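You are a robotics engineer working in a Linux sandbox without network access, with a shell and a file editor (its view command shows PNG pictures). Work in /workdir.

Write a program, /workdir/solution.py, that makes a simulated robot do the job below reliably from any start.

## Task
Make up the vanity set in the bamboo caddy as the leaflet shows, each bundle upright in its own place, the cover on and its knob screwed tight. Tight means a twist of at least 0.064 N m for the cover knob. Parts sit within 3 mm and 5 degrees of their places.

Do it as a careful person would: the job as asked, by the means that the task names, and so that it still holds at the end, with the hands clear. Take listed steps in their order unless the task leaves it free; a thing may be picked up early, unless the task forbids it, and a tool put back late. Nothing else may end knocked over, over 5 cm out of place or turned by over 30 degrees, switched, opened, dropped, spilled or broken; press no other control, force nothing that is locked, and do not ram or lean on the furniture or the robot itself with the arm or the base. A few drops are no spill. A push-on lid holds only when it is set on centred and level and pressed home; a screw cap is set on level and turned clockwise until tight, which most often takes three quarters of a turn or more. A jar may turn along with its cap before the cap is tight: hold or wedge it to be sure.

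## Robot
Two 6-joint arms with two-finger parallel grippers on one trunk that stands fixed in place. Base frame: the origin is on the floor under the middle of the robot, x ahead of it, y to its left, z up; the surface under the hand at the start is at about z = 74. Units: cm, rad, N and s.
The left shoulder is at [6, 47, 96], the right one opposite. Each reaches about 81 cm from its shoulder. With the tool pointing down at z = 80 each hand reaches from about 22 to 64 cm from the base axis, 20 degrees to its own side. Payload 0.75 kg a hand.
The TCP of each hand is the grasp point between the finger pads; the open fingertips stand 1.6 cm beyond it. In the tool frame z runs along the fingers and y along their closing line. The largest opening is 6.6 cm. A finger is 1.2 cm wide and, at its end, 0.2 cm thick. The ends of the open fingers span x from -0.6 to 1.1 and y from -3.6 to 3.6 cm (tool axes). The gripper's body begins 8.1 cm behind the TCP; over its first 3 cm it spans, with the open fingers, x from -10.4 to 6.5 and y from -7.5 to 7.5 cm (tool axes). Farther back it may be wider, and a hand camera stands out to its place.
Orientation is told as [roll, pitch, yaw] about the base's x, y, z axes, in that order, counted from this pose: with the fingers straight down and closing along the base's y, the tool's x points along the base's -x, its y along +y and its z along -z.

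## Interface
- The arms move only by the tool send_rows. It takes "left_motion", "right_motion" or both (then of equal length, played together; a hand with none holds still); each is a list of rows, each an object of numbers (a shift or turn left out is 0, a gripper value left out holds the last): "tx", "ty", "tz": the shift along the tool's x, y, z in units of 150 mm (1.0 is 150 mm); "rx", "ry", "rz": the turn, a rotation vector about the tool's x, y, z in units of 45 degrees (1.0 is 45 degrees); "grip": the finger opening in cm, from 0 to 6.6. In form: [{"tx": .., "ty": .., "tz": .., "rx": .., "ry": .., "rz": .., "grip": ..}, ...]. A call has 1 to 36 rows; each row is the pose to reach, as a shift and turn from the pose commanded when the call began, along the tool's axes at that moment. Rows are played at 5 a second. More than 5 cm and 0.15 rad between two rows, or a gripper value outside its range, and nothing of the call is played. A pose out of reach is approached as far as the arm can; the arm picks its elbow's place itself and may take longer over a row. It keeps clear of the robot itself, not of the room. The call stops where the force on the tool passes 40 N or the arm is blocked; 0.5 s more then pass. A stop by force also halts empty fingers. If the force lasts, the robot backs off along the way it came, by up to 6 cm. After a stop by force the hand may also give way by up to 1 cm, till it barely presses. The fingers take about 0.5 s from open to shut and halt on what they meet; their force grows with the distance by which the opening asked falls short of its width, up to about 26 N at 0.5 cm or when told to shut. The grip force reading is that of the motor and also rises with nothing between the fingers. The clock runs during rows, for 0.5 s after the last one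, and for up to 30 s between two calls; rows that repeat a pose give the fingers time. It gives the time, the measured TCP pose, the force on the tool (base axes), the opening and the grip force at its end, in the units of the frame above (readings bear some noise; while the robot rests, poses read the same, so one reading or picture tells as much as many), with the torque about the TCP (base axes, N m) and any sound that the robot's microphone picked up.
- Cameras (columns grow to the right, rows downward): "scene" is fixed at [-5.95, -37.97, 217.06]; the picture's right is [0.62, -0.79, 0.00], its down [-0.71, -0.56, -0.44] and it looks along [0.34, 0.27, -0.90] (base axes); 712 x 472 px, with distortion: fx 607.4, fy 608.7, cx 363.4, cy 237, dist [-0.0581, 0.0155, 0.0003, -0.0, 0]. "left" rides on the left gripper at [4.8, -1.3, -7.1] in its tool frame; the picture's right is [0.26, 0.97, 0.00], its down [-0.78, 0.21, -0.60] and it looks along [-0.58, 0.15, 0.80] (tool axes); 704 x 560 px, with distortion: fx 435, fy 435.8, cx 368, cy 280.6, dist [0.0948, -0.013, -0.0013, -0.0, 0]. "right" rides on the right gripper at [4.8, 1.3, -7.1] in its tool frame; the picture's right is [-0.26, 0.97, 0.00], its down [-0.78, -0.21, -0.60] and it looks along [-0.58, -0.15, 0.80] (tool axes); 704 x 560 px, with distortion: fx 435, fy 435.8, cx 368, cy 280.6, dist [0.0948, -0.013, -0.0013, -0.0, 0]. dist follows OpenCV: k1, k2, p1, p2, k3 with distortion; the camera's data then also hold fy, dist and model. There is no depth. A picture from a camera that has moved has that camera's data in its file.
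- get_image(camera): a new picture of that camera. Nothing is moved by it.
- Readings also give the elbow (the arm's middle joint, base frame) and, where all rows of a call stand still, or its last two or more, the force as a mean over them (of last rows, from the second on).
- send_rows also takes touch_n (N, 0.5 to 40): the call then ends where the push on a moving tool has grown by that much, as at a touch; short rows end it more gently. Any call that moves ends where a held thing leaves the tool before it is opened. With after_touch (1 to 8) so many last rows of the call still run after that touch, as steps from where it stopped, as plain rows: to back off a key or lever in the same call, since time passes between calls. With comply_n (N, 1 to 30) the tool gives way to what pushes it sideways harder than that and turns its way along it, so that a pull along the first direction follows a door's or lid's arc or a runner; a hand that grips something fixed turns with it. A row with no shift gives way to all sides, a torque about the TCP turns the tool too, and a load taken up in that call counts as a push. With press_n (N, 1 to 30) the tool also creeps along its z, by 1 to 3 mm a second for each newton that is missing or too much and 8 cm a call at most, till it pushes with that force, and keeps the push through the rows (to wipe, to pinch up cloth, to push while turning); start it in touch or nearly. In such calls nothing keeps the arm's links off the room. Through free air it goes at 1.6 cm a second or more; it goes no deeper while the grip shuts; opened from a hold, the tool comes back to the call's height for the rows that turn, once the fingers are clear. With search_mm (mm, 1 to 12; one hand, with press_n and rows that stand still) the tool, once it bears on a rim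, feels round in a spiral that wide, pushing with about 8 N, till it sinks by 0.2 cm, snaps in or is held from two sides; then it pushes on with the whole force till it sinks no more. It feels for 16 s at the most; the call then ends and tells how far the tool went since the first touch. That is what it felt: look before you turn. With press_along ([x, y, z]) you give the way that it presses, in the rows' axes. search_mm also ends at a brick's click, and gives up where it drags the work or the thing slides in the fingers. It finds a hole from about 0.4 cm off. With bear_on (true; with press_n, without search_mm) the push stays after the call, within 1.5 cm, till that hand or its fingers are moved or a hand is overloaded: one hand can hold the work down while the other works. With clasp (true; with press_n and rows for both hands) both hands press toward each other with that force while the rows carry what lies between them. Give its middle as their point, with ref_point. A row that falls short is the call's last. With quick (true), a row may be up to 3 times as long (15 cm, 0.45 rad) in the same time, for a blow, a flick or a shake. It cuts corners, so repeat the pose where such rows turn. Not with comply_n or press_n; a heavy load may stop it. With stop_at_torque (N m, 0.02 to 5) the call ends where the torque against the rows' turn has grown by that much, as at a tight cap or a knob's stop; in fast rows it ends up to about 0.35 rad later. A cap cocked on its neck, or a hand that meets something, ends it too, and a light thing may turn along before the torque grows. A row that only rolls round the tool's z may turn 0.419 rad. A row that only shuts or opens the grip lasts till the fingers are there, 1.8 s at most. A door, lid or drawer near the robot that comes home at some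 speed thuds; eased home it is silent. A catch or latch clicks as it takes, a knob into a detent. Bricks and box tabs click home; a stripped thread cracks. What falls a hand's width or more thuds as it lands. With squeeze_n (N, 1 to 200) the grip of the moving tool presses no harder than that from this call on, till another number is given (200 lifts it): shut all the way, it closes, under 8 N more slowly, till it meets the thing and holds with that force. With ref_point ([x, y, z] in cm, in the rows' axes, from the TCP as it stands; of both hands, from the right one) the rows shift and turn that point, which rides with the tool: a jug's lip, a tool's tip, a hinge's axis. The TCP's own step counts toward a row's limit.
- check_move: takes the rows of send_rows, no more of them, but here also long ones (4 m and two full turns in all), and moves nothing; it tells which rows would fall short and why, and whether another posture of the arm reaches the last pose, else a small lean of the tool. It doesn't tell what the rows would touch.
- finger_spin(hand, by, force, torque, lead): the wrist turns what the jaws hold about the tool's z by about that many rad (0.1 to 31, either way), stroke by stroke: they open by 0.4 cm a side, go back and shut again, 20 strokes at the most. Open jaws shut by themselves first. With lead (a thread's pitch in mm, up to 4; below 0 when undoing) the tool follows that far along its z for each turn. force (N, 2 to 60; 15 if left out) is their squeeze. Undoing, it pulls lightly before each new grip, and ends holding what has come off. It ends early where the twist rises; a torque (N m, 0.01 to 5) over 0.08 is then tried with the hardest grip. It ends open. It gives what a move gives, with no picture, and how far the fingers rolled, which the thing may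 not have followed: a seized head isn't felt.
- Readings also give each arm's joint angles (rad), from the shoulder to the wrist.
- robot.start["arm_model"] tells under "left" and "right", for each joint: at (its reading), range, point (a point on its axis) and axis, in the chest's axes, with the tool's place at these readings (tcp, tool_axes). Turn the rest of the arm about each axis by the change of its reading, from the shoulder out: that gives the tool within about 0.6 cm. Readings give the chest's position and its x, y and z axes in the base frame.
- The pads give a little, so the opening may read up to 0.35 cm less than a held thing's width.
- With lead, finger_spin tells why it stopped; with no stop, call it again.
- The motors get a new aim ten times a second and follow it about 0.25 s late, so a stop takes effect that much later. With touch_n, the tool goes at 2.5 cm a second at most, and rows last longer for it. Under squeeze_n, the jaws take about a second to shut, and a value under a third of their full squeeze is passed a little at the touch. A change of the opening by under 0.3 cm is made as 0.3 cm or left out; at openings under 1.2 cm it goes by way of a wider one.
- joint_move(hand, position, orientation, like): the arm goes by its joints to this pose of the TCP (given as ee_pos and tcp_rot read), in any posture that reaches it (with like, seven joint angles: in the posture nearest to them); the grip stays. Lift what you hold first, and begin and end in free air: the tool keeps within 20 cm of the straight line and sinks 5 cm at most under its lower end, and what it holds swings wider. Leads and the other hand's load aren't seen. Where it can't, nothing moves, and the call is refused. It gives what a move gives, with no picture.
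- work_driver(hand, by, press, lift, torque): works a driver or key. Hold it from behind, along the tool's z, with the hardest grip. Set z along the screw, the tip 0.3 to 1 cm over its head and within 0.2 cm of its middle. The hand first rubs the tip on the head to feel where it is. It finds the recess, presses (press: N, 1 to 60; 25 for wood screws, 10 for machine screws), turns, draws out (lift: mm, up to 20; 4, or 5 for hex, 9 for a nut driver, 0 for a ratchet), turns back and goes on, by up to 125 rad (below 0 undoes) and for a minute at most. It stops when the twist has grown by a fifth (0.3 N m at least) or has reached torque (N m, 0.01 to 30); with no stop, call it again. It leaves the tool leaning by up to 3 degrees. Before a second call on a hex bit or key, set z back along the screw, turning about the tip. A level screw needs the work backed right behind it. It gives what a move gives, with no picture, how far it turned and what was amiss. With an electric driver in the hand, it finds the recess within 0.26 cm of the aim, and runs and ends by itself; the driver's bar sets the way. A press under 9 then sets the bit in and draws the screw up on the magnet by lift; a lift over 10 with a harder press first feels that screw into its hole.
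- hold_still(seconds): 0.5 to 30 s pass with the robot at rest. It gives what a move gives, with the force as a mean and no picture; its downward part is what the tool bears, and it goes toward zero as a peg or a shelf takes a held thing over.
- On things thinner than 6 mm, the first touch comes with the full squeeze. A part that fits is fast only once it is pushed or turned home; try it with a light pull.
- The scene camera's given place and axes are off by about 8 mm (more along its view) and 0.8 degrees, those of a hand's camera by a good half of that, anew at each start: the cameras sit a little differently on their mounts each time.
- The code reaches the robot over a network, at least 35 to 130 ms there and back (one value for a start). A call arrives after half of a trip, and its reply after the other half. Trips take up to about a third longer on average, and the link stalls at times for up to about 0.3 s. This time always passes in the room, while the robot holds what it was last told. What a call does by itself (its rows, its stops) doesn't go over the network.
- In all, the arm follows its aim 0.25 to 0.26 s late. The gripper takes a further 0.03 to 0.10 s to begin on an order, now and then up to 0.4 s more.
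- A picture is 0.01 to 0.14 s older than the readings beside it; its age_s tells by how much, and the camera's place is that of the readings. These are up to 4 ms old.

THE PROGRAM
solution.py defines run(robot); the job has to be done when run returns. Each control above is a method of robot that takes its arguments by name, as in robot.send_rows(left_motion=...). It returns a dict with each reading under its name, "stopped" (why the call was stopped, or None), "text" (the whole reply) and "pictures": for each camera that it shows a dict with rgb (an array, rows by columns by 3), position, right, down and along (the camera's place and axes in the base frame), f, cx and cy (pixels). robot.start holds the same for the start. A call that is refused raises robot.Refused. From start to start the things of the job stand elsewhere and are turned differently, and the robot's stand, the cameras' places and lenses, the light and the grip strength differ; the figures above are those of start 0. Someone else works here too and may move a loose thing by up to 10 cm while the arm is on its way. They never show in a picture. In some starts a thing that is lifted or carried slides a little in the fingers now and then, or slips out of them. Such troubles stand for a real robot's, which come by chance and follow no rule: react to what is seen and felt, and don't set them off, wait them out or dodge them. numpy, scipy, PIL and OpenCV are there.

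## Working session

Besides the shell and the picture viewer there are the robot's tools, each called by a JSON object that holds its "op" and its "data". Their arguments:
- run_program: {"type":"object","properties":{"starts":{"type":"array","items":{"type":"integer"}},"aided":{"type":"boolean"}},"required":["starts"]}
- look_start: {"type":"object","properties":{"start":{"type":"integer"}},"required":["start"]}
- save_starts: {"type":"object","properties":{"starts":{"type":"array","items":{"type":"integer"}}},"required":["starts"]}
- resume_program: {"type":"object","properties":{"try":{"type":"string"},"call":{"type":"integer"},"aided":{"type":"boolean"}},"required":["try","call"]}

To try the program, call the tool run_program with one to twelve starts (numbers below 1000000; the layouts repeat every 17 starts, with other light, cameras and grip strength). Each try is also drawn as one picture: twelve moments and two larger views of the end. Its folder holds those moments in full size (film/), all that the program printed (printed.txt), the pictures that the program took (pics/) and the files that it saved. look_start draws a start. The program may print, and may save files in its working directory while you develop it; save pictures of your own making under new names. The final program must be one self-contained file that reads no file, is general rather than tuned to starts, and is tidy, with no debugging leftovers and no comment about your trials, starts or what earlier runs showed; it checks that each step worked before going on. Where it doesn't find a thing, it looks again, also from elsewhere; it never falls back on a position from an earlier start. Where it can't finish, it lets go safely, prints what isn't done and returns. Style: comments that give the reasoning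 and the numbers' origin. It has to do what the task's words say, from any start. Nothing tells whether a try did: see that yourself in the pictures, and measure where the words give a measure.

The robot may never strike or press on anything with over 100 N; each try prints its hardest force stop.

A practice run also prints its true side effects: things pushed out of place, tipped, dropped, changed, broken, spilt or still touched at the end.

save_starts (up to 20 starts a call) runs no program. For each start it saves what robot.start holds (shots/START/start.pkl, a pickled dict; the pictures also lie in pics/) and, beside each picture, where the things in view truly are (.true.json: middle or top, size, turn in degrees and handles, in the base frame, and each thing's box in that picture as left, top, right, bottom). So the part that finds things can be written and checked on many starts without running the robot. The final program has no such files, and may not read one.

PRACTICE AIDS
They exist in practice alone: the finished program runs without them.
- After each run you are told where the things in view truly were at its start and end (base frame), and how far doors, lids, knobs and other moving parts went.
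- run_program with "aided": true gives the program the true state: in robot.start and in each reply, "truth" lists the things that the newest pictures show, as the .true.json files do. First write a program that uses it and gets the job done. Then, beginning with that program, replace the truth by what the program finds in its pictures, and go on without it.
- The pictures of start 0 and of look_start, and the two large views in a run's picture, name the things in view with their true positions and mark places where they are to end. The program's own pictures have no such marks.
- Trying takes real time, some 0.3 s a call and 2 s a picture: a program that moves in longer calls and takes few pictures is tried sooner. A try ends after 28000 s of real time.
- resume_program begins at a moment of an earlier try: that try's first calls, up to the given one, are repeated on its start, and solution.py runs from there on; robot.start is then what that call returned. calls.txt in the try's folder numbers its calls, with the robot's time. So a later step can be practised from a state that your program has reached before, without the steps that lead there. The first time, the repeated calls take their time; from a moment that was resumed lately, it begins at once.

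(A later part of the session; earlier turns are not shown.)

```bash
cd /workdir && cat src/55_cell.py src/60_survey.py src/62_seek.py
```

```text
# ---------------------------------------------------------------------------
# What the robot knows of the table, and how it looks at it.
# ---------------------------------------------------------------------------

class Thing:
    """A loose part: its pose (None while it is not found) and how sure that is."""

    def __init__(self, name, kind, shape, half, x, foot):
        self.name, self.kind, self.shape = name, kind, shape
        self.half, self.is_round = np.array(half), kind in ("bundle", "knob")
        self.goal = pose((x, 0, foot + half[2]))
        self.place, self.last = None, None
        self.holder, self.held, self.grasp = None, None, None
        self.grasps = grasps_of(self)

    def now(self):
        return self.holder.tool @ self.held if self.holder else self.place

    def lose(self):
        if self.now() is not None:
            self.last = self.now()
        if self.holder:
            self.holder.load = None
        self.place = self.holder = None

    def block(self):
        return self.now(), self.half, self.is_round

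    def skin(self):
        """Points on the outline of its block, at most about a cm apart."""
        if self.is_round:
            ring = np.array([(np.cos(a), np.sin(a)) for a in np.arange(12) * np.pi / 6])
        else:
            xs, ys = (np.linspace(-1, 1, int(2 * h) + 2) for h in self.half[:2])
            ring = np.array([(x, y) for x in xs for y in ys if max(abs(x), abs(y)) == 1])
        return np.array([(x, y, z) for x, y in ring for z in np.linspace(-1, 1, 4)]) * self.half


class View:
    """A picture, its camera's pose, and the covariance of that pose's twist in the caddy's frame.

    Both are refined by the board if more than the share needed of its edges shows.
    """

    def __init__(self, cell, picture, camera, spread, needed, arm=None):
        self.picture, self.camera, self.spread, self.arm = picture, camera, spread, arm
        self.hands = [(hand_shape(a.gap), a.tool) for a in cell.arms if arm]
        self.board = Fit(picture, camera, BOARD, np.eye(4), cell.scenery(BOARD) + self.hands, spread, cell.rng)
        self.on_board = self.board.count > 40 and self.board.support > needed
        if self.on_board:
            self.camera = inverse(self.board.sight()[0])
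            self.spread = np.linalg.inv(self.board.information + self.board.stiffness)
        if arm:
            self.gap, self.q = arm.gap, arm.q
            self.hands[cell.arms.index(arm)] = hand_shape(arm.gap), self.camera @ inverse(arm.model.mount)


class Sighting:
    """The twist by which a thing is off its expected place, from one view after the other.

    blurs holds for each view the covariance that its camera's own doubt adds to that twist.
    """

    def __init__(self, thing, place, prior, views, blurs, scenery, rng):
        self.twist, self.studs, spread = np.zeros(6), [], prior
        for view in views:
            others, here, blur = scenery + view.hands, nudge(place, self.twist), blurs[view]
            information, pull, trust = np.zeros((6, 6)), np.zeros(6), 1.0
            if thing.kind == "cover":
                stud = StudFit(view.picture, view.camera, here, others, spread + blur)
                self.studs.append(stud.support)
                # Its edges lie in bands 3 mm wide, and it is chance which side of them shows.
                information, pull, trust = stud.information, stud.pull, 0.02
            doubt = np.linalg.inv(np.linalg.inv(spread + blur) + information)
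            shift = doubt @ pull
            fit = Fit(view.picture, view.camera, thing.shape, nudge(here, shift), others, doubt, rng)
            if fit.count > 15 and fit.support > 0.28:
                information = information + trust * fit.information
                pull = pull + trust * (fit.pull + fit.information @ shift)
            blend = np.linalg.inv(np.eye(6) + information @ blur)
            spread = np.linalg.inv(np.linalg.inv(spread) + blend @ information)
            self.twist = self.twist + spread @ blend @ pull
        slop = spread_of([0.1 if thing.kind == "cover" else 0.02] * 3, [0.004] * 3)
        self.fits = [Fit(view.picture, view.camera, thing.shape, nudge(place, self.twist), scenery + view.hands,
                         blurs[view] + slop, None) for view in views]
        count = sum(fit.count for fit in self.fits)
        support = sum(fit.support * fit.count for fit in self.fits) / max(count, 30)
        # Over 0.4 of a part's edges show where it is, and about 0.2 by chance on other things.
        self.found = max(self.studs) > 0.3 or support > 0.6 if self.studs else support > 0.32
        self.merit = (sum(fit.merit for fit in self.fits) * (0.3 if self.studs else 1) + 30 * sum(self.studs)
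                      - self.twist @ np.linalg.solve(prior, self.twist) / 2)


class Cell:
    """The two arms, the board and the parts."""

    def __init__(self, robot):
        self.robot, self.rng = robot, np.random.default_rng(0)
        self.arms = [Arm(robot, "left"), Arm(robot, "right")]
        divider = Shape([box((-0.17, 0.17), (-2.14, 2.14), (-3.3, 3.3), "walnut")], 0.15, creased=False)
        self.dividers = [Thing(name, "divider", divider, (0.2, 2.15, 3.3), x, CADDY_FLOOR)
                         for name, x in zip(("left divider", "right divider"), SLOTS)]
        # The leaflet shows the bundles in this order from the left, each in the middle of its third.
        self.bundles = [Thing(name, "bundle", shape, (1.85, 1.85, half), x, CADDY_FLOOR) for name, shape, half, x in (
            ("pink bundle", swab_shape("pink", "pink sticks", "pink tips"), 3.75, -5),
            ("pad stack", pad_shape(), 3.45, 0),
            ("black bundle", swab_shape("black", "sticks", "black"), 3.75, 5))]
        self.cover = Thing("cover", "cover", cover_shape(), (8.1, 2.9, 2.9), 0, CADDY_SHOULDER)
        self.knob = Thing("knob", "knob", knob_shape(), (1.4, 1.4, 1.3), 0, CADDY_SHOULDER + 5.85)
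        self.things = self.dividers + self.bundles + [self.cover, self.knob]
        self.base = self.scene_camera = self.leaflet = self.lookout = None
        self.surveyed = self.inspected = self.tight = False

    def other(self, arm):
        return self.arms[arm is self.arms[0]]

    def scenery(self, but=None):
        """[(shape, pose)] of all that is known, but for the board or one thing."""
        return ([(shape, np.eye(4)) for shape in (TABLE, BOARD) if shape is not but]
                + [(LEAFLET, self.leaflet)] * (self.leaflet is not None)
                + [(t.shape, t.now()) for t in self.things if t is not but and t.now() is not None])

    def picture(self, camera):
        return Picture(self.robot.get_image(camera=camera)["pictures"][camera])

    def look(self, arm):
        """Take a picture with a hand camera; the board in it refines the arm's calibration."""
        # Once the search is narrow, fewer edges will do: the caddy has play in its blocks, so not all agree.
        needed = 0.45 if len(arm.model.board_sights) < 6 else 0.28
        view = View(self, self.picture(arm.side), *arm.model.camera(arm.q), needed, arm)
        if view.on_board:
            arm.model.board_sights.append((arm.q, *view.board.sight()))
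            arm.model.solve()
        return view

    def looks(self, arm):
        """The views of the lookout, if one is posted, and of an arm."""
        return [self.look(a) for a in (self.lookout, arm) if a]

    def fit(self, thing, views, spread):
        """Fit a thing in some views and, if it is there, move it to where it is. Tells whether it is."""
        own = [view for view in views if thing.holder and view.arm is thing.holder]
        place = own[0].camera @ inverse(thing.holder.model.mount) @ thing.held if own else thing.now()
        back = adjoint(inverse(place))
        blurs = {view: back @ (view.spread + sum(v.spread for v in own)) @ back.T * (view not in own) for view in views}
        sightings = [Sighting(thing, place, spread, order, blurs, self.scenery(thing), rng)
                     for order, rng in [(views, None)] + [(order, self.rng) for order in permutations(views)]]
        # A search can be lured to a neighbour's stronger edges, so it has to explain more than staying does.
        sightings[0].merit += 2
        best = max(sightings, key=lambda sighting: sighting.merit)
        if best.found and thing.holder:
            thing.held = nudge(thing.held, best.twist)
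        elif best.found:
            thing.place = nudge(thing.place, best.twist)
        return best.found

    # -- keeping clear ------------------------------------------------------

    def blocks(self, *but, mat=True):
        blocks = FIXED_BLOCKS + [(self.base @ TRUNK_BLOCK[0], *TRUNK_BLOCK[1:])] + [MAT_BLOCK] * mat
        blocks += [t.block() for t in self.things if t not in but and t.place is not None and not t.holder]
        if any(t.now() is None for t in self.things):
            blocks.append(ANYWHERE)
        if self.leaflet is None:
            blocks.append(BACK_OF_TABLE)
        else:
            blocks.append((self.leaflet @ pose((0, 0, -3)), LEAFLET_HALF + (0.5, 1, 3.3), False))
        return Blocks(blocks)

    def room(self, arm, path, blocks, gap=None, alone=False):
        """For each posture, the least gap (cm) of the fingers, and that of the arm's bulk."""
        gap = arm.gap if gap is None else gap
        centres, radii = arm_balls(arm, path, gap)
        fingers = blocks.distance(carry(arm.model.tool(path), finger_points(round(gap, 1)))).min(-1)
        # The robot guards its trunk by its own readings, so it has to be clear by those as well.
        hand = np.vstack([hand_balls(gap, arm.sign), [(0, side * (gap / 2 + 0.5), 0, 1.3) for side in SIDES]])
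        told = carry(arm.shoulder @ chain(path)[..., -1, :, :], hand[:, :3])
        bulk = np.minimum(blocks.distance(centres, radii).min(-1), Blocks([TRUNK_BLOCK]).distance(told, hand[:, 3]).min(-1))
        if alone:
            return fingers, bulk
        other = self.other(arm)
        others, other_radii = arm_balls(other, other.q, OPEN)
        apart = (length(centres[..., None, :] - others) - radii[:, None] - other_radii).min((-1, -2))
        # The fingers stand 6 cm out from the balls, on either hand.
        return fingers, np.minimum(bulk, apart - 9)

    def route(self, arm, start, end, load=None, held=None):
        """A clear joint path between two postures: the lowest of a few arches."""
        blocks = self.blocks(load)
        for height in (0, 0.05, 0.1, 0.16, 0.24, 0.35, 0.5):
            for arch in ((0, -1, 0, 0, 0, 0), (0, -1.6, 1.1, 0, 0.5, 0))[:1 + (height > 0)]:
                corners = [start, start + height * np.array(arch), end + height * np.array(arch), end]
                path = np.vstack([np.linspace(a, b, int(np.abs(b - a) @ [40, 40, 30, 15, 15, 8]) + 2)
                                  for a, b in zip(corners, corners[1:])])
                fingers, bulk = self.room(arm, path, blocks)
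                room = np.minimum(fingers, bulk)
                if load:
                    room = np.minimum(room, blocks.distance(carry(arm.model.tool(path) @ held, load.skin())).min(-1))
                # The arm trails and cuts corners by up to 2 cm; its ends are as clear as they are.
                places = arm.model.tool(path)[:, :3, 3]
                wanted = np.minimum(2.2, np.minimum(*[room[i] - 0.3 + 0.3 * length(places - places[i]) for i in (0, -1)]))
                if (room > wanted).all():
                    return path
        return None

    def travel(self, arm, q, grip=None):
        if arm is self.lookout:
            self.lookout = None
        load = arm.load
        path = self.route(arm, arm.q, q, load, load and load.held)
        if path is None:
            raise Trouble(f"no clear way for the {arm.side} arm")
        arm.follow(path, 2.8 if load else 3.6, grip)

    def park(self, arm):
        if length(arm.q - arm.park) > 0.2:
            self.travel(arm, arm.park)
        if arm.adrift:
            arm.anchor()


# ---------------------------------------------------------------------------
# Looking around.
# ---------------------------------------------------------------------------

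def overview(cell):
    """A view of the scene camera, with both arms out of its way; the board tells where that camera is."""
    for arm in cell.arms:
        cell.park(arm)
    view = View(cell, cell.picture("scene"), cell.scene_camera, spread_of([0.5, 0.5, 1], [0.012] * 3), 0.35)
    if not view.on_board or (cell.surveyed and length(view.board.twist[:2]) > 0.6):
        cell.surveyed = False
        raise Trouble("the board is not where it was")
    return view


def viewpoints(cell, arm, target, distance):
    """Random postures from which an arm's camera sees a point from at least a distance, and their merits."""
    count, mount = 1500, arm.model.mount
    leans = turn(np.c_[cell.rng.uniform(-1.1, 1.1, (count, 2)), np.zeros(count)])
    axes = leans @ hinge(Z, cell.rng.uniform(-np.pi, np.pi, count))[:, :3, :3] @ FINGERS_DOWN
    # The fingers hide the picture's lower third, so the target is put above its middle.
    sight = axes @ mount[:3, :3] @ unit((0, -0.25, 1))
    far = distance * cell.rng.uniform(1, 1.4, (count, 1))
    q = arm.model.angles(pose(target - far * sight - axes @ mount[:3, 3], axes))
    good = within_range(q) & (np.abs(q[:, 3]) < 1.6) & (np.abs(q[:, 5]) < 2.4) & (q[:, 2] > 0.75) & (sight[:, 2] < -0.55)
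    return q[good], -0.15 * length(q[good] - arm.q) - far[good, 0] / distance


def go_to_best(cell, arm, q, merit, grip=None):
    """Travel to the best of some postures that is well clear of everything. Tells whether there is one."""
    roomy = np.minimum(*cell.room(arm, q, cell.blocks())) > 3.5
    for choice in q[roomy][np.argsort(-merit[roomy])[:40]]:
        if cell.route(arm, arm.q, choice) is not None:
            cell.travel(arm, choice, grip)
            return True
    return False


def look_at(cell, arm, target, distance, earlier, grip=None):
    """Look at a point from about a distance, in a posture unlike those of earlier views. Gives one view or none."""
    q, merit = viewpoints(cell, arm, target, distance)
    merit += np.min([length((q - view.q) * (1, 1, 1, 0.7, 1, 0.4)) for view in earlier if view.arm is arm]
                    + [np.ones(len(q))], 0)
    return [cell.look(arm)] if go_to_best(cell, arm, q, merit, grip) else []


def post_lookout(cell, thing, end):
    """Bring the free hand's camera to where it sees a held part from the side, all the way down to its end.

    The holding hand's own camera cannot tell a part that has slid from one that has swung.
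    """
    holder, arm = thing.holder, cell.other(thing.holder)
    target = (thing.now()[:3, 3] + end[:3, 3]) / 2
    q, merit = viewpoints(cell, arm, target, 26)
    eyes = (arm.model.tool(q) @ arm.model.mount)[:, :3, 3]
    sights = unit(target - eyes)
    merit += 1.5 * length(np.cross(sights, unit(target - (holder.tool @ holder.model.mount)[:3, 3]))) + sights[:, 2]
    merit += np.minimum(np.abs(sights @ holder.tool[:3, 1]), 0.5)  # a swing in the grip shows along its axis
    points = thing.skin()[::5]
    for i in np.argsort(-merit)[:80]:
        for place in (thing.now(), end):
            rays = carry(place, points) - eyes[i]
            screens = cell.scenery(thing)[2:] + [(hand_shape(holder.gap), place @ inverse(thing.held))]
            merit[i] += np.mean(trace(screens, eyes[i], unit(rays))[0] > length(rays))
    cell.lookout = arm if go_to_best(cell, arm, q, merit, OPEN) else None


def seat_camera(cell, views):
    """Find the fingers' outlines, which tell where the camera sits on the hand.

    One view can take a finger's ridge for its outline, so each view's answer is tried in all.
    """
    model = views[0].arm.model

    def fits(mount, spread):
        return [Fit(view.picture, view.camera, finger_shape(view.gap), view.camera @ inverse(mount),
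                    cell.scenery(), spread, cell.rng) for view in views]

    wide = 2 * adjoint(model.mount) @ model.PRIOR[18:, 18:] @ adjoint(model.mount).T
    guesses = [inverse(fit.sight()[0]) for fit in fits(model.mount, wide)]
    best = max((fits(guess, wide / 400) for guess in guesses), key=lambda tried: sum(fit.support for fit in tried))
    model.finger_sights = [fit.sight() for fit in best if fit.count > 40 and fit.support > 0.5]
    model.solve()


def sweep(cell, arm):
    """Views of an arm's half of the table, from unlike postures and with several finger gaps."""
    views = []
    for x, y, distance, gap in ((0, 2, 36, OPEN), (14, 4, 34, OPEN), (24, -8, 30, 4.0), (4, -10, 28, OPEN),
                                (22, 14, 30, 3.0), (2, 12, 28, OPEN), (0, 0, 24, OPEN)):
        views += look_at(cell, arm, np.array([arm.sign * x, y, 2]), distance, views, gap)
    cell.park(arm)
    return views


def rests_of(thing):
    """The ways in which a part rests on level ground, as poses over the point under its middle."""
    upright, lying = pose((0, 0, thing.half[2])), hinge(Y, np.pi / 2, (0, 0, thing.half[0] - 0.03))
    return {"divider": [lying], "bundle": [upright, lying], "cover": [upright],
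            "knob": [upright, lying, hinge(Y, np.pi, (0, 0, thing.half[2]))]}[thing.kind]


def match(cell, thing, views, reach, grain):
    """Move a thing to where its edges fit best in several views at once, and tell how well (0 to 1).

    reach limits the shift and turn along the caddy's axes; grain is the pictures' blur in cm.
    """
    start, sights = thing.place, []
    for view in sorted(views, key=lambda view: length(view.camera[:3, 3] - start[:3, 3])):
        pixels = grain * view.picture.focal[0] / length(view.camera[:3, 3] - start[:3, 3])
        blur = 2 ** int(np.clip(round(np.log2(pixels)), 0, 3))
        edges = Edges(view.picture, view.camera, thing.shape, start, cell.scenery(thing) + view.hands, min(blur, 3), 90)
        if len(edges) >= 10 and len(sights) < 6:
            sights.append((view, edges, blur))

    def places(rows):
        turns = rows[..., 3:] - thing.is_round * (rows[..., 3:] @ start[:3, 2:3]) * start[:3, 2]
        return pose(start[:3, 3] + rows[..., :3], turn(turns) @ start[:3, :3])

    def score(rows):
        tried = places(rows)
        return sum(len(edges) * edges.scores(view.picture, inverse(view.camera) @ tried, blur)
                   for view, edges, blur in sights) / (sum(len(edges) for _, edges, _ in sights) + 20)

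    if not sights:
        return 0.0
    row, merit = climb(score, -np.array(reach), reach, 600, cell.rng, 120)
    thing.place = places(row)
    return merit


def levelled(thing, homes):
    """The resting pose that is nearest to a thing's pose: in one of its homes, or else on level ground."""
    place, options = thing.place, []
    for home in homes:
        if length(place[:3, 3] - home[:3, 3]) < 1:
            return pose((*place[:2, 3], home[2, 3]), home[:3, :3])
    for rest in rests_of(thing):
        # The part's own direction that points up; a round part may have rolled.
        up = unit(place[2, :3] * (1, 1, 0)) if thing.is_round and abs(rest[2, 2]) < 0.5 else rest[2, :3]
        for sign in SIDES if thing.kind in ("bundle", "divider") else (1,):
            axes = swing(sign * place[:3, :3] @ up, UP) @ place[:3, :3]
            options.append((sign * place[2, :3] @ up, pose((*place[:2, 3], level_at(place[:3, 3]) + rest[2, 3]), axes)))
    return max(options, key=lambda option: option[0])[1]


def locate(cell, thing, views, middle=(0, 1), reach=(42, 27)):
    """Search views for a thing, first by its colours and then by its edges. Tells whether it is found."""
    low, high = np.subtract(middle, reach), np.add(middle, reach)
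    scenery = cell.scenery(thing)
    hull = Hull(thing, [Cues(view, scenery, thing.shape) for view in views], (*low, TABLE_TOP + 0.2), (*high, 8.5))
    guesses = []
    for rest in rests_of(thing):
        spots = [np.full(2, np.inf)]

        def score(rows):
            fresh = (length(rows[:, None, :2] - spots) > 3.5).all(1) & ((level_at(rows) > 0) == inside)
            return hull.score(level_poses(rows, level_at(rows)) @ rest) * fresh

        # The shade in the caddy passes for dark parts, so it gets one guess only.
        for inside in (False, False, False, True):
            row, merit = climb(score, (*low, 0), (*high, 2 * np.pi), 12000, cell.rng)
            spots.append(row[:2])
            guesses += [level_poses(row, level_at(row)) @ rest] * bool(merit > 0.1)
    homes = HOLDER_PLACES + [divider.goal for divider in cell.dividers] if thing.kind == "divider" else [thing.goal]
    taken = [t.place[:3, 3] for t in cell.things if t.place is not None and t is not thing and t.kind == thing.kind]
    # A part's edges score 0.3 to 0.6 where it is, and under 0.25 on other things.
    best, found = 0.27, None
    for number, thing.place in enumerate(guesses + homes):
        if number < len(guesses):
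            match(cell, thing, views, (2, 2, 0, 0, 0, 0.4), 0.3)
        match(cell, thing, views, (0.4, 0.4, 0.4, 0.12, 0.12, 0.1), 0.15)
        merit = match(cell, thing, views, (0.15, 0.15, 0.15, 0.04, 0.04, 0.04), 0.05)
        if merit > best and hull.score(thing.place) > 0.1 and all(length(thing.place[:3, 3] - t) > 1 for t in taken):
            best, found = merit, thing.place
    thing.place = found
    if found is not None:
        # It rests level, unless it fits clearly better leaning on something.
        thing.place = levelled(thing, homes)
        match(cell, thing, views, (0.5, 0.5, 0, 0, 0, 0.1), 0.15)
        if match(cell, thing, views, (0.15, 0.15, 0, 0, 0, 0.04), 0.05) < best * (0.8 if thing is cell.cover else 0.9):
            thing.place = found
    return found is not None


def survey(cell):
    """Find the board and the leaflet, calibrate the arms while they look over the table, and find the parts."""
    for arm in cell.arms:
        arm.follow(np.linspace(arm.q, arm.park, 40))
    picture = cell.picture("scene")
    cell.base = inverse(find_board(picture, cell.rng))
    cell.scene_camera, cell.leaflet = cell.base @ picture.told_pose, None
    for arm in cell.arms:
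        arm.model = Calibration(cell.base @ arm.shoulder, arm.mount())
    for thing in cell.things:
        thing.lose()
    views = [overview(cell)]
    cell.scene_camera = views[0].camera
    cell.leaflet = find_leaflet(views[0], cell.rng)
    for arm in cell.arms:
        own = sweep(cell, arm)
        if sum(view.on_board for view in own) < 4:
            raise Trouble(f"the {arm.side} camera does not make out the board")
        seat_camera(cell, own)
        views += own
    for view in views[1:]:
        if cell.leaflet is None:
            cell.leaflet = find_leaflet(view, cell.rng)
    for thing in cell.dividers + cell.bundles + [cell.knob, cell.cover]:
        locate(cell, thing, views)
    cell.surveyed = True


def seek(cell, thing):
    """Find a part again: first around where it last was, then all over the table."""
    if thing.last is not None:
        spot = np.array([*thing.last[:2, 3], 2])
        arm = min(cell.arms, key=lambda arm: length(arm.model.shoulder[:3, 3] - spot))
        views = [overview(cell)]
        for distance in (34, 30, 28, 26):
            views += look_at(cell, arm, spot, distance, views, OPEN)
        if locate(cell, thing, views, spot[:2], (16, 16)):
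            return
    if not locate(cell, thing, [overview(cell)] + [view for arm in cell.arms for view in sweep(cell, arm)]):
        raise Trouble(f"the {thing.name} is not found")


def inspect(cell):
    """Before the cover goes on, measure from both sides where the bundles stand."""
    views = []
    for arm in sorted(cell.arms, key=lambda arm: arm is cell.lookout):
        cell.park(cell.other(arm))
        views += look_at(cell, arm, np.array([0, 0, 6]), 21, [], OPEN)
    for bundle in cell.bundles:
        if not (views and cell.fit(bundle, views, resting_spread(bundle.place, 0.15))):
            bundle.lose()
    cell.inspected = True
```

```bash
cd /workdir && cat src/70_plan.py src/90_job.py
```

```text
# ---------------------------------------------------------------------------
# Choosing an arm and a grasp that serve both where a part is and where it goes.
# ---------------------------------------------------------------------------

# tool is its pose in the part's frame, and pad the point of the tool that bears on the part.
Grasp = namedtuple("Grasp", "tool pad width opening cost")
Move = namedtuple("Move", "arm grasp start end final cost")
STOP_COST = 2.0  # of setting a part down on the way: as much as two grasps that lean by 45 degrees
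HOVER = 7.5      # cm before a grasp, from where the camera sees the whole part


def grasps_of(thing):
    """Grasps by the part's upper end, its +z. The fingers close along its y; the hand may lean about that line."""
    top, leans = thing.half[2], [0, 10, 20, 30, 38, 45, 52, 60]
    # Each hold: the height on the part, the point of the tool, leans, width, opening, cost.
    holds = {
        "divider": [(top - 1.8, PAD, leans, 4.3, 5.8, 0), (top - 1.2, PAD, leans, 4.3, 5.8, 0.4),
                    (top - 1.8, CORNER, [38, 45, 52, 60, 75, 90], 4.3, 5.6, 1.5)],
        "bundle": [(top - 2.0, PAD, leans, 3.7, 5.6, 0), (top - 1.2, PAD, leans, 3.7, 5.6, 0.5),
                   (0, PAD, [75, 90], 3.7, 5.6, 0.3), (0, TIP, [60, 75, 90], 3.7, 5.2, 1.0)],
        "cover": [(top - 2.0, PAD, leans, 5.8, OPEN, 0), (top - 1.2, PAD, leans, 5.8, OPEN, 0.5)],
        "knob": [(0.4, PAD, leans, 2.75, 4.6, 0), (0.4, TIP, range(0, 181, 15), 2.75, 4.6, 0.6)],
    }[thing.kind]
    spins = [0] * len(holds)
    if thing.kind == "cover":
        # Its walls fix the hand's heading. Its stud does not, so by that it is reached farther out.
        spins += list(np.arange(12) * np.pi / 12)
        holds += [(top + 0.68, TIP, [20, 35, 50], STUD_WIDTH, 3.0, 1.0)] * 12
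    grasps = [Grasp(hinge(Z, spin) @ hinge(Y, np.radians(lean), (0, 0, height)) @ pose(axes=FINGERS_DOWN)
                    @ hinge(Z, roll) @ pose(-pad), pad, *rest)
              for spin, (height, pad, leans, *rest) in zip(spins, holds) for lean in leans for roll in (0, np.pi)]
    itself, balls = Blocks([(pose((0, 0, 50)), thing.half, thing.is_round)]), hand_balls(3, 0)
    return [g for g in grasps if itself.distance(carry(raised(g.tool, 50), balls[:, :3]), balls[:, 3]).min() > 0.3]


def spins_of(thing):
    """The turns about its own axis that leave a part as it is."""
    return hinge(Z, np.arange(0, 2 * np.pi, np.pi / 12 if thing.is_round else np.pi))


def relabels_of(thing):
    """All turns that leave a part as it is; bundles and dividers are alike at both ends."""
    spins = spins_of(thing)
    return np.vstack([spins, hinge(Y, np.pi) @ spins]) if thing.kind in ("bundle", "divider") else spins


def ramp(value, free, costly):
    """0 up to free, 1 at costly, and growing by the square."""
    return np.maximum((value - free) / (costly - free), 0) ** 2


def cramp(q):
    """What speaks against postures: near its ends and its singular poses the arm aims badly."""
    return np.where(within_range(q), 0, np.inf) + (
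        ramp(q[..., 2], 1.1, 0.72) + ramp(q[..., 4], 0.6, 0.33)
        + ramp(np.abs(q[..., 3]), 1.2, 2.0) + ramp(np.abs(q[..., 5]), 2.2, 2.9))


def strain(arm, tools, rise):
    """What speaks against tool poses and those rise cm above them; infinite out of reach."""
    lean, slant = np.arccos(np.clip(-tools[..., 2, 2], -1, 1)), np.abs(tools[..., 2, 1])
    cost, fair = np.full(lean.shape, np.inf), (lean < 1.15) & (slant < 0.55)
    tools = tools[fair]
    cost[fair] = (ramp(lean[fair], 0, 0.8) + ramp(slant[fair], 0, 0.3)
                  + ramp((tools @ arm.model.mount)[..., 2, 2], -0.5, 0.1)  # the camera should see the board
                  + sum(cramp(arm.model.angles(raised(tools, height))) for height in (0, rise)) / 2)
    return cost


def crowding(cell, arm, tool, grasp, blocks, rise):
    """What speaks against the hand's way in and out; infinite where it would touch."""
    ways = ((grasp.opening, [tool @ pose((0, 0, -back)) for back in (0, 1.5, 3, 5, HOVER)]),
            (grasp.width, [raised(tool, height) for height in (0, rise / 2, rise)]))
    fingers = bulk = np.inf
    for gap, tools in ways:
        path = arm.model.angles(np.array(tools))
        if not within_range(path).all():
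            return np.inf
        fingers, bulk = np.minimum((fingers, bulk), np.min(cell.room(arm, path, blocks, gap, alone=True), 1))
    return np.inf if fingers < 0.15 or bulk < 0.7 else ramp(fingers, 0.9, 0.3) + ramp(bulk, 2.5, 1.0)


def rise_at(thing, place):
    """How far a part goes straight up or down there: in the caddy it must clear what stands in it."""
    if not in_caddy(place):
        return 3.0
    return {"divider": 4.8, "bundle": 8.5, "cover": 6.3, "knob": 2.5}[thing.kind]


def in_caddy(place):
    return abs(place[0, 3]) < 8 and abs(place[1, 3]) < 3


class Site:
    """A place of a part under its labels, with what each arm and grasp cost there.

    Crowding is slow to work out, so it is added only where a plan relies on it.
    """

    def __init__(self, cell, thing, places, grasps, blocks):
        self.cell, self.places, self.grasps, self.blocks = cell, places, grasps, blocks
        self.rise = rise_at(thing, places[0])
        tools = places[:, None] @ np.array([grasp.tool for grasp in grasps])
        self.costs = np.stack([strain(arm, tools, self.rise) for arm in cell.arms], 1)
        self.exact = np.isinf(self.costs)

    def firm(self, arm, grasp):
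        """Make the least cost of an arm and a grasp exact; gives the part's pose for it."""
        costs, exact = self.costs[:, arm, grasp], self.exact[:, arm, grasp]
        while not exact[label := costs.argmin()]:
            tool = self.places[label] @ self.grasps[grasp].tool
            costs[label] += crowding(self.cell, self.cell.arms[arm], tool, self.grasps[grasp], self.blocks, self.rise)
            exact[label] = True
        return self.places[label]


def free_spots(cell, thing):
    """Poses in which a part can be set down on the way: on the mat, or a divider in a holder."""
    others = [t.place[:3, 3] for t in cell.things if t is not thing and t.place is not None]
    if thing.kind == "divider":
        return [home for home in HOLDER_PLACES if all(length(home[:3, 3] - other) > 2 for other in others)]
    blocks, spots = cell.blocks(thing, mat=False), []
    for rest in rests_of(thing)[:2]:
        yaws = [0] if thing.is_round and rest[2, 2] > 0.5 else np.arange(0, 2 * np.pi, np.pi / 6)
        for row in product(range(-24, 25, 6), (-10, -7.5, -3, 2, 7.5, 11), yaws[:12 if thing.kind == "knob" else 6]):
            place = level_poses(np.array(row), 0) @ rest
            rim = carry(place, thing.skin()) * (1, 1, 0) + (0, 0, 0.8)
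            if (np.abs(rim[:, :2] - BOARD_MIDDLE) < BOARD_HALF - 1).all() and blocks.distance(rim).min() > 1.6:
                spots.append(place)
    return spots


def cheapest(first, stops, tolls, goal, grasp_costs, count):
    """The cheapest chain of so many stops: its cost, and [(arm, grasp, where to)] with -1 for the goal."""
    carrying, trail = first + grasp_costs, []
    for _ in range(count):
        arriving = (carrying + stops).reshape(len(stops), -1)
        leaving = (arriving.min(1) + tolls)[:, None, None] + stops
        trail.append((arriving.argmin(1), leaving.argmin(0).ravel()))
        carrying = leaving.min(0) + grasp_costs
    total = carrying + goal
    legs = [(total.argmin(), -1)]
    for arrivals, origins in reversed(trail):
        stop = origins[legs[0][0]]
        legs.insert(0, (arrivals[stop], stop))
    return total.min(), [(*divmod(choice, len(grasp_costs)), stop) for choice, stop in legs]


def plan(cell, thing, without=None, away=None, clearance=18):
    """The first move of the cheapest way to a part's goal, from where it lies or as it is held; or None.

    without is another part to leave out of account. With away, the way leads
    over a spot that is clearance cm from that point.
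    """
    grasps, blocks, labels = thing.grasps, cell.blocks(thing, without), relabels_of(thing)
    if thing.holder:
        grasps = [thing.grasp._replace(tool=inverse(thing.held))] + grasps
    grasp_costs = np.array([grasp.cost for grasp in grasps])
    goal = Site(cell, thing, thing.goal @ spins_of(thing), grasps, blocks)
    goal.costs[..., [grasp.width == STUD_WIDTH for grasp in grasps]] = np.inf  # too loose a hold to press with
    start = Site(cell, thing, thing.now() @ labels, grasps, blocks)
    if thing.holder:
        start.costs[:], start.exact[:] = np.inf, True
        start.costs[0, cell.arms.index(thing.holder), 0] = 0
    best, stops, least, tolls = None, [], None, None
    for count in range(away is not None, 3):
        if best and best.cost < count * STOP_COST + 0.5:
            break
        if count and not stops:
            stops = [Site(cell, thing, spot @ labels, grasps, blocks) for spot in free_spots(cell, thing)
                     if away is None or length(spot[:3, 3] - away) >= clearance]
            if not stops:
                break
            least = np.array([stop.costs.min(0) for stop in stops])
            # Short ways are better, and a lying part may roll.
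            tolls = np.array([STOP_COST + 0.01 * length(stop.places[0, :3, 3] - thing.now()[:3, 3])
                              + 0.5 * (stop.places[0, 2, 2] < 0.5) for stop in stops])
        while True:
            cost, legs = cheapest(start.costs.min(0), least, tolls, goal.costs.min(0), grasp_costs, count)
            if cost >= (best.cost if best else np.inf):
                break
            sites = [start] + [stops[stop] for *_, stop in legs[:-1]] + [goal]
            before = sum(site.exact.sum() for site in sites)
            ends = [[site.firm(arm, grasp) for site in sites[i:i + 2]] for i, (arm, grasp, _) in enumerate(legs)]
            for *_, stop in legs[:-1]:
                least[stop] = stops[stop].costs.min(0)
            if sum(site.exact.sum() for site in sites) == before:
                best = Move(cell.arms[legs[0][0]], grasps[legs[0][1]], *ends[0], count == 0, cost)
                break
    return best


# ---------------------------------------------------------------------------
# The job.
# ---------------------------------------------------------------------------

def in_place(cell, thing):
    """Whether a part is done. The limits keep the measuring error within the 3 mm and 5 degrees allowed."""
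    if thing.place is None or thing.holder:
        return False
    if thing is cell.knob:
        return cell.tight
    off = length(thing.place[:3, 3] - thing.goal[:3, 3])
    return off < (0.2 if thing.kind == "bundle" else 0.3) and abs(thing.place[2, 2]) > np.cos(0.06)


def next_move(cell, thing):
    """The part to move next, and how: the one that is due, or one that lies in its way."""
    move = plan(cell, thing)
    if move is None or move.cost > 5 * STOP_COST:
        for other in cell.things:
            near = other.place is not None and length(other.place[:3, 3] - thing.place[:3, 3]) < 20
            if other is thing or not near or in_place(cell, other):
                continue
            freed = plan(cell, thing, without=other)
            if freed and (move is None or freed.cost + 2 * STOP_COST < move.cost):
                aside = plan(cell, other, away=thing.place[:3, 3])
                if aside:
                    return other, aside, thing.place[:3, 3]
    if move is None:
        thing.lose()
        raise Trouble(f"no arm can bring the {thing.name} to its place")
    return thing, move, None


def undone(cell):
    """The parts that are not in place, in the leaflet's order."""
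    return [thing for thing in cell.things if not in_place(cell, thing)]


def shift_part(cell, thing):
    """Take a part, or one that is in its way, and put it in its place or at a stop on the way there."""
    thing, move, away = next_move(cell, thing)
    cell.inspected &= thing is cell.cover
    take(cell, thing, move)
    # It may sit in the hand otherwise than planned, so where it goes is chosen anew.
    move = plan(cell, thing, away=away)
    if move is None:
        raise Trouble(f"the {thing.name} cannot be set down as it is held")
    put(cell, thing, move)


def advance(cell):
    """Do the next step, as it follows from what is known of the table."""
    due, lost = undone(cell)[0], [thing for thing in cell.things if thing.place is None]
    if not cell.surveyed:
        survey(cell)
    elif lost:
        seek(cell, lost[0])
    elif due is cell.cover and not cell.inspected:
        inspect(cell)
    elif due is cell.knob and on_stud(due, due.place):
        screw_knob(cell)
    else:
        shift_part(cell, due)


def free_hand(cell, arm):
    """Set down what a hand still holds, on a free spot or else where it is, and draw the hand back."""
    thing = arm.load
    if thing:
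        with suppress(Trouble):
            feel(thing)
            move = plan(cell, thing, away=np.zeros(3), clearance=0)
            if move:
                return put(cell, thing, move)
    if arm.load:
        with suppress(Trouble):  # the touch ends it
            feel(thing)
            drop = carry(thing.now(), thing.skin())[:, 2].min() - TABLE_TOP
            arm.line(raised(arm.tool, -drop), 0.5, free=False, touch_n=6)
        thing.lose()
    if arm.model and arm.tool[2, 3] < 14:
        with suppress(Trouble):
            arm.grip(min(arm.gap + 1.5, OPEN))
            arm.line(arm.tool @ pose((0, 0, -HOVER)), 1.0)


def recover(cell):
    cell.inspected = False
    for arm in cell.arms:
        free_hand(cell, arm)


def run(robot):
    cell, troubles = Cell(robot), []
    # The job takes 10 to 14 steps. It is given up when the same trouble keeps coming back.
    for _ in range(60):
        try:
            advance(cell)
        except Trouble as trouble:
            print(trouble)
            troubles.append(str(trouble))
            recover(cell)
        if not undone(cell) or any(troubles.count(trouble) > 5 for trouble in troubles):
            break
    for arm in sorted(cell.arms, key=lambda arm: arm is not cell.lookout):
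        with suppress(Trouble):
            cell.park(arm)
    names = ", ".join(thing.name for thing in undone(cell))
    print(f"Not done: {names}." if names else "The vanity set is made up.")
```

```bash
cd /workdir && cat src/80_skills.py
```

```text
# ---------------------------------------------------------------------------
# Taking a part, carrying it and setting it down.
# ---------------------------------------------------------------------------

SQUEEZE = {"divider": 14, "bundle": 10, "cover": 16, "knob": 10}  # N


def held_spread(thing, slack):
    """The doubt about a held part: it can slide over the pads and swing about the line between them."""
    axes = adjoint(inverse(thing.held) @ pose(thing.grasp.pad))
    return axes @ spread_of(0.2 * slack, 0.06, 0.2 * slack, 0.03, 0.08 * slack, 0.03) @ axes.T


def holds(arm, grasp):
    """Whether the fingers stand as far apart as the part is wide; their pads give by up to 0.35 cm."""
    return max(grasp.width - 0.5, 0.15) < arm.gap < grasp.width + 0.4


def feel(thing):
    if not holds(thing.holder, thing.grasp):
        raise Trouble(f"the {thing.name} has slipped out")


def watch(cell, thing, slack=0.4):
    """See how the held part sits in the hand, searching wider if it has slid."""
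    feel(thing)
    views = cell.looks(thing.holder)
    for scale in (1, 4):
        if cell.fit(thing, views, held_spread(thing, scale * slack)):
            return
    raise Trouble(f"the {thing.name} is not seen in the hand")


def reach_for(cell, thing, arm, grasp):
    """Bring the open fingers around a part, making sure twice on the way that it is still there."""
    def hand(back):
        return thing.place @ grasp.tool @ pose((0, 0, -back))

    cell.park(cell.other(arm))
    cell.travel(arm, arm.model.angles(hand(HOVER)), grasp.opening)
    slotted = thing.kind == "divider" and thing.place[2, 2] > 0.99
    for back, slide in ((4.5, 0.25), (3.3, 0.12)):
        if not cell.fit(thing, [cell.look(arm)], resting_spread(thing.place, 0.02 if slotted else slide)):
            thing.lose()
            raise Trouble(f"the {thing.name} is not where it was")
        arm.line(hand(back), 1.2)
    arm.aim(hand(3.3), grasp.pad, (grasp.opening - grasp.width) / 5)
    arm.line(hand(0), 0.9)
    if not arm.aim(hand(0), grasp.pad, 0.15) and length(carry(arm.tool, grasp.pad) - carry(hand(0), grasp.pad)) > 0.6:
        thing.lose()
        raise Trouble(f"the fingers do not get around the {thing.name}")


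def clasp(thing, arm, grasp):
    """Shut the fingers, which centre the part between them."""
    held = inverse(arm.tool) @ thing.place
    held[1, 3] -= carry(held @ grasp.tool, grasp.pad)[1]
    arm.grip(0, SQUEEZE[thing.kind])
    if not holds(arm, grasp):
        thing.lose()
        raise Trouble(f"the fingers missed the {thing.name}")
    thing.held, thing.grasp, thing.holder, arm.load = held, grasp, arm, thing


def release(thing, end):
    """Open the fingers; the part should come to rest as high and as level as its end."""
    arm = thing.holder
    thing.place, thing.holder, arm.load = pose((*thing.now()[:2, 3], end[2, 3]), end[:3, :3]), None, None
    arm.grip(thing.grasp.opening)


def seen_at_rest(cell, thing, arm):
    return cell.fit(thing, cell.looks(arm), resting_spread(thing.place, 0.2, rise=0.08, tilt=0.02))


def take(cell, thing, move):
    arm, grasp = move.arm, move.grasp
    thing.place = move.start
    reach_for(cell, thing, arm, grasp)
    if grasp.pad is CORNER:
        # A divider that lies flat is so low that the fingertips have to slide on the ground.
        arm.line(raised(arm.tool, -0.3), 0.2, free=False)
        arm.press(2)
    clasp(thing, arm, grasp)
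    arm.line(raised(arm.tool, rise_at(thing, thing.place)), 1.0)
    feel(thing)


def bring(cell, thing, end, height):
    """Carry the held part to a height over its end, and see there how it sits in the hand."""
    cell.travel(thing.holder, thing.holder.model.angles(raised(end, height) @ inverse(thing.held)))
    feel(thing)
    if not cell.lookout:
        post_lookout(cell, thing, end)
    watch(cell, thing, 1)


def line_up(thing, place, within):
    """Bring the held part's foot over its place. Tells whether it came within so many cm."""
    return thing.holder.aim(place @ inverse(thing.held), carry(thing.held, (0, 0, -thing.half[2])), within)


def steer(thing, place, step):
    thing.holder.line(place @ inverse(thing.held), step, free=False)


def lower(cell, thing, place, step, slack=0.35):
    """Lower the held part to a pose, and see that it got there."""
    steer(thing, place, step)
    watch(cell, thing)
    if thing.now()[2, 3] > place[2, 3] + slack:
        raise Jam(f"the {thing.name} does not go down")


def set_down(cell, thing, end):
    bring(cell, thing, end, 2.5)
    if thing.kind == "divider":
        line_up(thing, raised(end, 1.6), 0.08)
        lower(cell, thing, raised(end, 0.6), 0.4)
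    else:
        line_up(thing, raised(end, 0.7), 0.5)
    lower(cell, thing, raised(end, -0.1), 0.4, 0.7)
    release(thing, end)


def feed(thing, place, slack=0.2, force=3, sways=((0, 0), (0.2, 0.2), (0.35, 0.35))):
    """Lower the held part a little into a close fit. Where it catches, press and sway it in figures of eight.

    A leaning hand that is only told to go deeper pushes along its own axis, which wedges the part.
    """
    steer(thing, place, 0.4)
    for sway in (*sways, None):
        x, y, z = place[:3, 3] - thing.now()[:3, 3]
        if -z < slack:
            return
        if sway is None:
            raise Jam(f"the {thing.name} catches")
        angles = np.linspace(0, 2 * np.pi, 13 if any(sway) else 2)
        thing.holder.press(force, [(x + sway[0] * np.sin(a), y + sway[1] * np.sin(2 * a), 0) for a in angles])


def insert_divider(cell, thing, goal):
    """The slots leave 0.5 mm a side, so one corner goes into its slot first and guides the other."""
    over = CADDY_RIM - CADDY_FLOOR
    bring(cell, thing, goal, over + 1.5)
    corner = np.array([goal[0, 3], -2.15, CADDY_RIM])

    def leaning(angle, y, z):
        return hinge(X, angle, corner + (0, y, z)) @ pose(-corner) @ raised(goal, over)

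    line_up(thing, leaning(0.2, 0.15, 0.6), 0.15)
    watch(cell, thing)
    line_up(thing, leaning(0.2, 0.15, 0.3), 0.08)
    feed(thing, leaning(0.2, 0.05, -0.3))
    # At this lean the high corner meets the rim when the low one is 0.85 cm deep.
    feed(thing, leaning(0.2, -0.1, -0.8))
    # It passes the far wall only while the divider bears on the near one.
    steer(thing, leaning(0.12, -0.3, -0.6), 0.8)
    feed(thing, leaning(0.08, -0.25, -0.95), 0.3)
    feed(thing, leaning(0.02, -0.1, -1.5), 0.4)
    watch(cell, thing)
    feed(thing, raised(goal, 0.9), 0.4)
    feed(thing, raised(goal, -0.15), 0.25)
    watch(cell, thing)
    if thing.now()[2, 3] > goal[2, 3] + 0.3:
        raise Jam(f"the {thing.name} sticks in its slots")
    thing.holder.relax()
    release(thing, goal)


def insert_bundle(cell, thing, goal):
    """Its third of the caddy leaves 4 mm a side: it is lined up over the dividers, the rim and the floor."""
    arm = thing.holder
    bring(cell, thing, goal, 8.0)
    line_up(thing, raised(goal, 7.2), 0.15)
    lower(cell, thing, raised(goal, 4.2), 1.0, 0.7)
    line_up(thing, raised(goal, 4.0), 0.12)
    # The hand twitches by up to 2 mm as it opens, so the bundle is set down until it stands well.
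    for tries_left in range(6, -1, -1):
        lower(cell, thing, raised(goal, 0.5), 0.8, 0.7)
        # Dragged over the floor it would swing in the grip, so the last aim is a hair above it.
        if not any(line_up(thing, raised(goal, 0.1), within) for within in (0.06, 0.1)):
            steer(thing, goal, 0.4)
        release(thing, goal)
        if not (tries_left and seen_at_rest(cell, thing, arm) and length(thing.place[:2, 3] - goal[:2, 3]) > 0.14):
            return
        clasp(thing, arm, thing.grasp)


def seat_cover(cell, thing, goal):
    """The cover fits the caddy's lip closely. Pressed lightly and swayed, it finds its way down the lip's bevel."""
    bring(cell, thing, goal, 6.3)
    line_up(thing, raised(goal, 5.6), 0.15)
    lower(cell, thing, raised(goal, 1.7), 0.8, 0.7)
    line_up(thing, raised(goal, 1.4), 0.1)
    # The caddy tips easily across its length, so the cover sways less that way.
    for height in (0.3, -0.1):
        feed(thing, raised(goal, height), 0.3, 5, ((0, 0), (0.4, 0.15), (0.7, 0.3), (1.0, 0.4)))
    watch(cell, thing)
    if thing.now()[2, 3] > goal[2, 3] + 0.3:
        raise Jam("the cover stays on the caddy's lip")
    thing.holder.relax()
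    release(thing, goal)


def start_knob(cell, thing, goal):
    """Set the knob on the stud, where its thread begins."""
    bring(cell, thing, goal, THREAD + 1.6)
    line_up(thing, raised(goal, THREAD + 0.8), 0.07)
    watch(cell, thing)
    line_up(thing, raised(goal, THREAD + 0.7), 0.07)
    steer(thing, raised(goal, THREAD - 0.3), 0.3)
    thing.holder.press(3)
    watch(cell, thing)
    if not on_stud(thing, thing.now()):
        raise Jam("the knob does not go on the stud")
    thing.holder.relax()
    release(thing, raised(goal, THREAD))


def on_stud(knob, place):
    off = place[:3, 3] - knob.goal[:3, 3]
    return length(off[:2]) < 0.4 and abs(off[2] - THREAD / 2) < THREAD / 2 + 0.22 and place[2, 2] > 0.98


def put(cell, thing, move):
    """Set the held part down at the move's end and see where it rests. After three jams it is left lifted clear."""
    skills = {"divider": insert_divider, "bundle": insert_bundle, "cover": seat_cover, "knob": start_knob}
    arm = thing.holder
    for tries_left in (2, 1, 0):
        try:
            (skills[thing.kind] if move.final else set_down)(cell, thing, move.end)
            break
        except Trouble as trouble:
            if not (thing.holder and holds(arm, thing.grasp)):
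                raise
            lift = move.end[2, 3] + rise_at(thing, move.end) - thing.now()[2, 3]
            arm.line(raised(arm.tool, max(lift, 1)), 0.8)
            if not (tries_left and isinstance(trouble, Jam)):
                raise
            print(trouble)
    arm.line(arm.tool @ pose((0, 0, -HOVER)), 1.0)
    if not seen_at_rest(cell, thing, arm):
        thing.lose()


# ---------------------------------------------------------------------------
# Screwing the knob on. It lies too far out for the hand to stand upright over
# it, so the leaning hand swings around it, lets go and swings back.
# ---------------------------------------------------------------------------

def best_stroke(cell):
    """The arm, the grasp and the two headings between which the hand swings best around the knob."""
    knob, options = cell.knob, []
    headings, blocks = np.radians(np.arange(-180, 360, 10)), cell.blocks(knob)
    for arm, grasp in product(cell.arms, [g for g in knob.grasps if not g.cost and g.tool[2, 2] < -0.7]):
        path = arm.model.angles(hinge(Z, headings, knob.goal[:3, 3]) @ grasp.tool)
        good = (cramp(path) < 0.8) & (cell.room(arm, path, blocks, grasp.opening, alone=True)[1] > 1.5)
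        first = 0
        for i in range(1, len(path)):
            if not (good[i - 1] and good[i]) or np.abs(path[i] - path[i - 1]).max() > 0.5:
                first = i
            elif i - first <= 15:
                merit = headings[i] - headings[first] - 2 * np.arccos(-grasp.tool[2, 2]) - cramp(path[first:i + 1]).mean()
                options.append((merit, arm, grasp, headings[first], headings[i]))
    if not options:
        raise Trouble("no arm can turn the knob")
    return max(options, key=lambda option: option[0])[1:]


def screw_knob(cell):
    """Turn the knob clockwise until it stops, and once more with a firmer grip."""
    knob, turns = cell.knob, []
    arm, grasp, low, high = best_stroke(cell)
    middle = (low + high) / 2

    def hand(heading):
        return hinge(Z, heading, knob.place[:3, 3]) @ grasp.tool

    def heading():
        return middle + turn_of(arm.tool[:3, :3] @ hand(middle)[:3, :3].T)[2]

    def swing_to(end, step, **options):
        arm.follow(arm.model.angles(hand(np.linspace(heading(), end, 30))), step, **options)

    def stroke(start, end, step, squeeze, torque):
        """Grip at one heading, turn to another and let go. Tells whether the torque stopped it."""
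        swing_to(start, 4.4)
        arm.aim(hand(start), within=0.15)
        arm.grip(0, squeeze)
        if not holds(arm, grasp):
            knob.lose()
            raise Trouble("the fingers missed the knob")
        try:
            swing_to(end, step, free=False, stop_at_torque=torque)
        except Trouble as trouble:
            if "torque" not in str(trouble):
                raise
        stopped = bool(arm.reply["stopped"])
        turns.append((start - heading()) / (2 * np.pi))
        knob.place[2, 3] = max(knob.goal[2, 3], knob.place[2, 3] - PITCH * turns[-1])
        arm.relax()
        arm.grip(grasp.width + 0.85)
        return stopped

    knob.place = hinge(Z, high, knob.place[:3, 3])
    reach_for(cell, knob, arm, grasp)
    knob.place[:2, 3] = (knob.place[:2, 3] + knob.goal[:2, 3]) / 2
    # Both stops lie above the 0.064 N m asked for, and the pads carry 0.009 N m for each N of squeeze.
    firm = False
    while not firm and sum(turns) < THREAD / PITCH + 2:
        firm = stroke(high, low, 4.0, 12, 0.08) and stroke(middle + 0.3, middle - 0.3, 2.0, 18, 0.12)
    arm.line(arm.tool @ pose((0, 0, -HOVER)), 1.0)
    seen = cell.fit(knob, cell.looks(arm), resting_spread(knob.place, 0.08, rise=0.3))
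    cell.tight = firm and seen and knob.place[2, 3] < knob.goal[2, 3] + 0.2
    if not seen:
        knob.lose()
    if not cell.tight:
        raise Trouble("the knob has not come tight")
```

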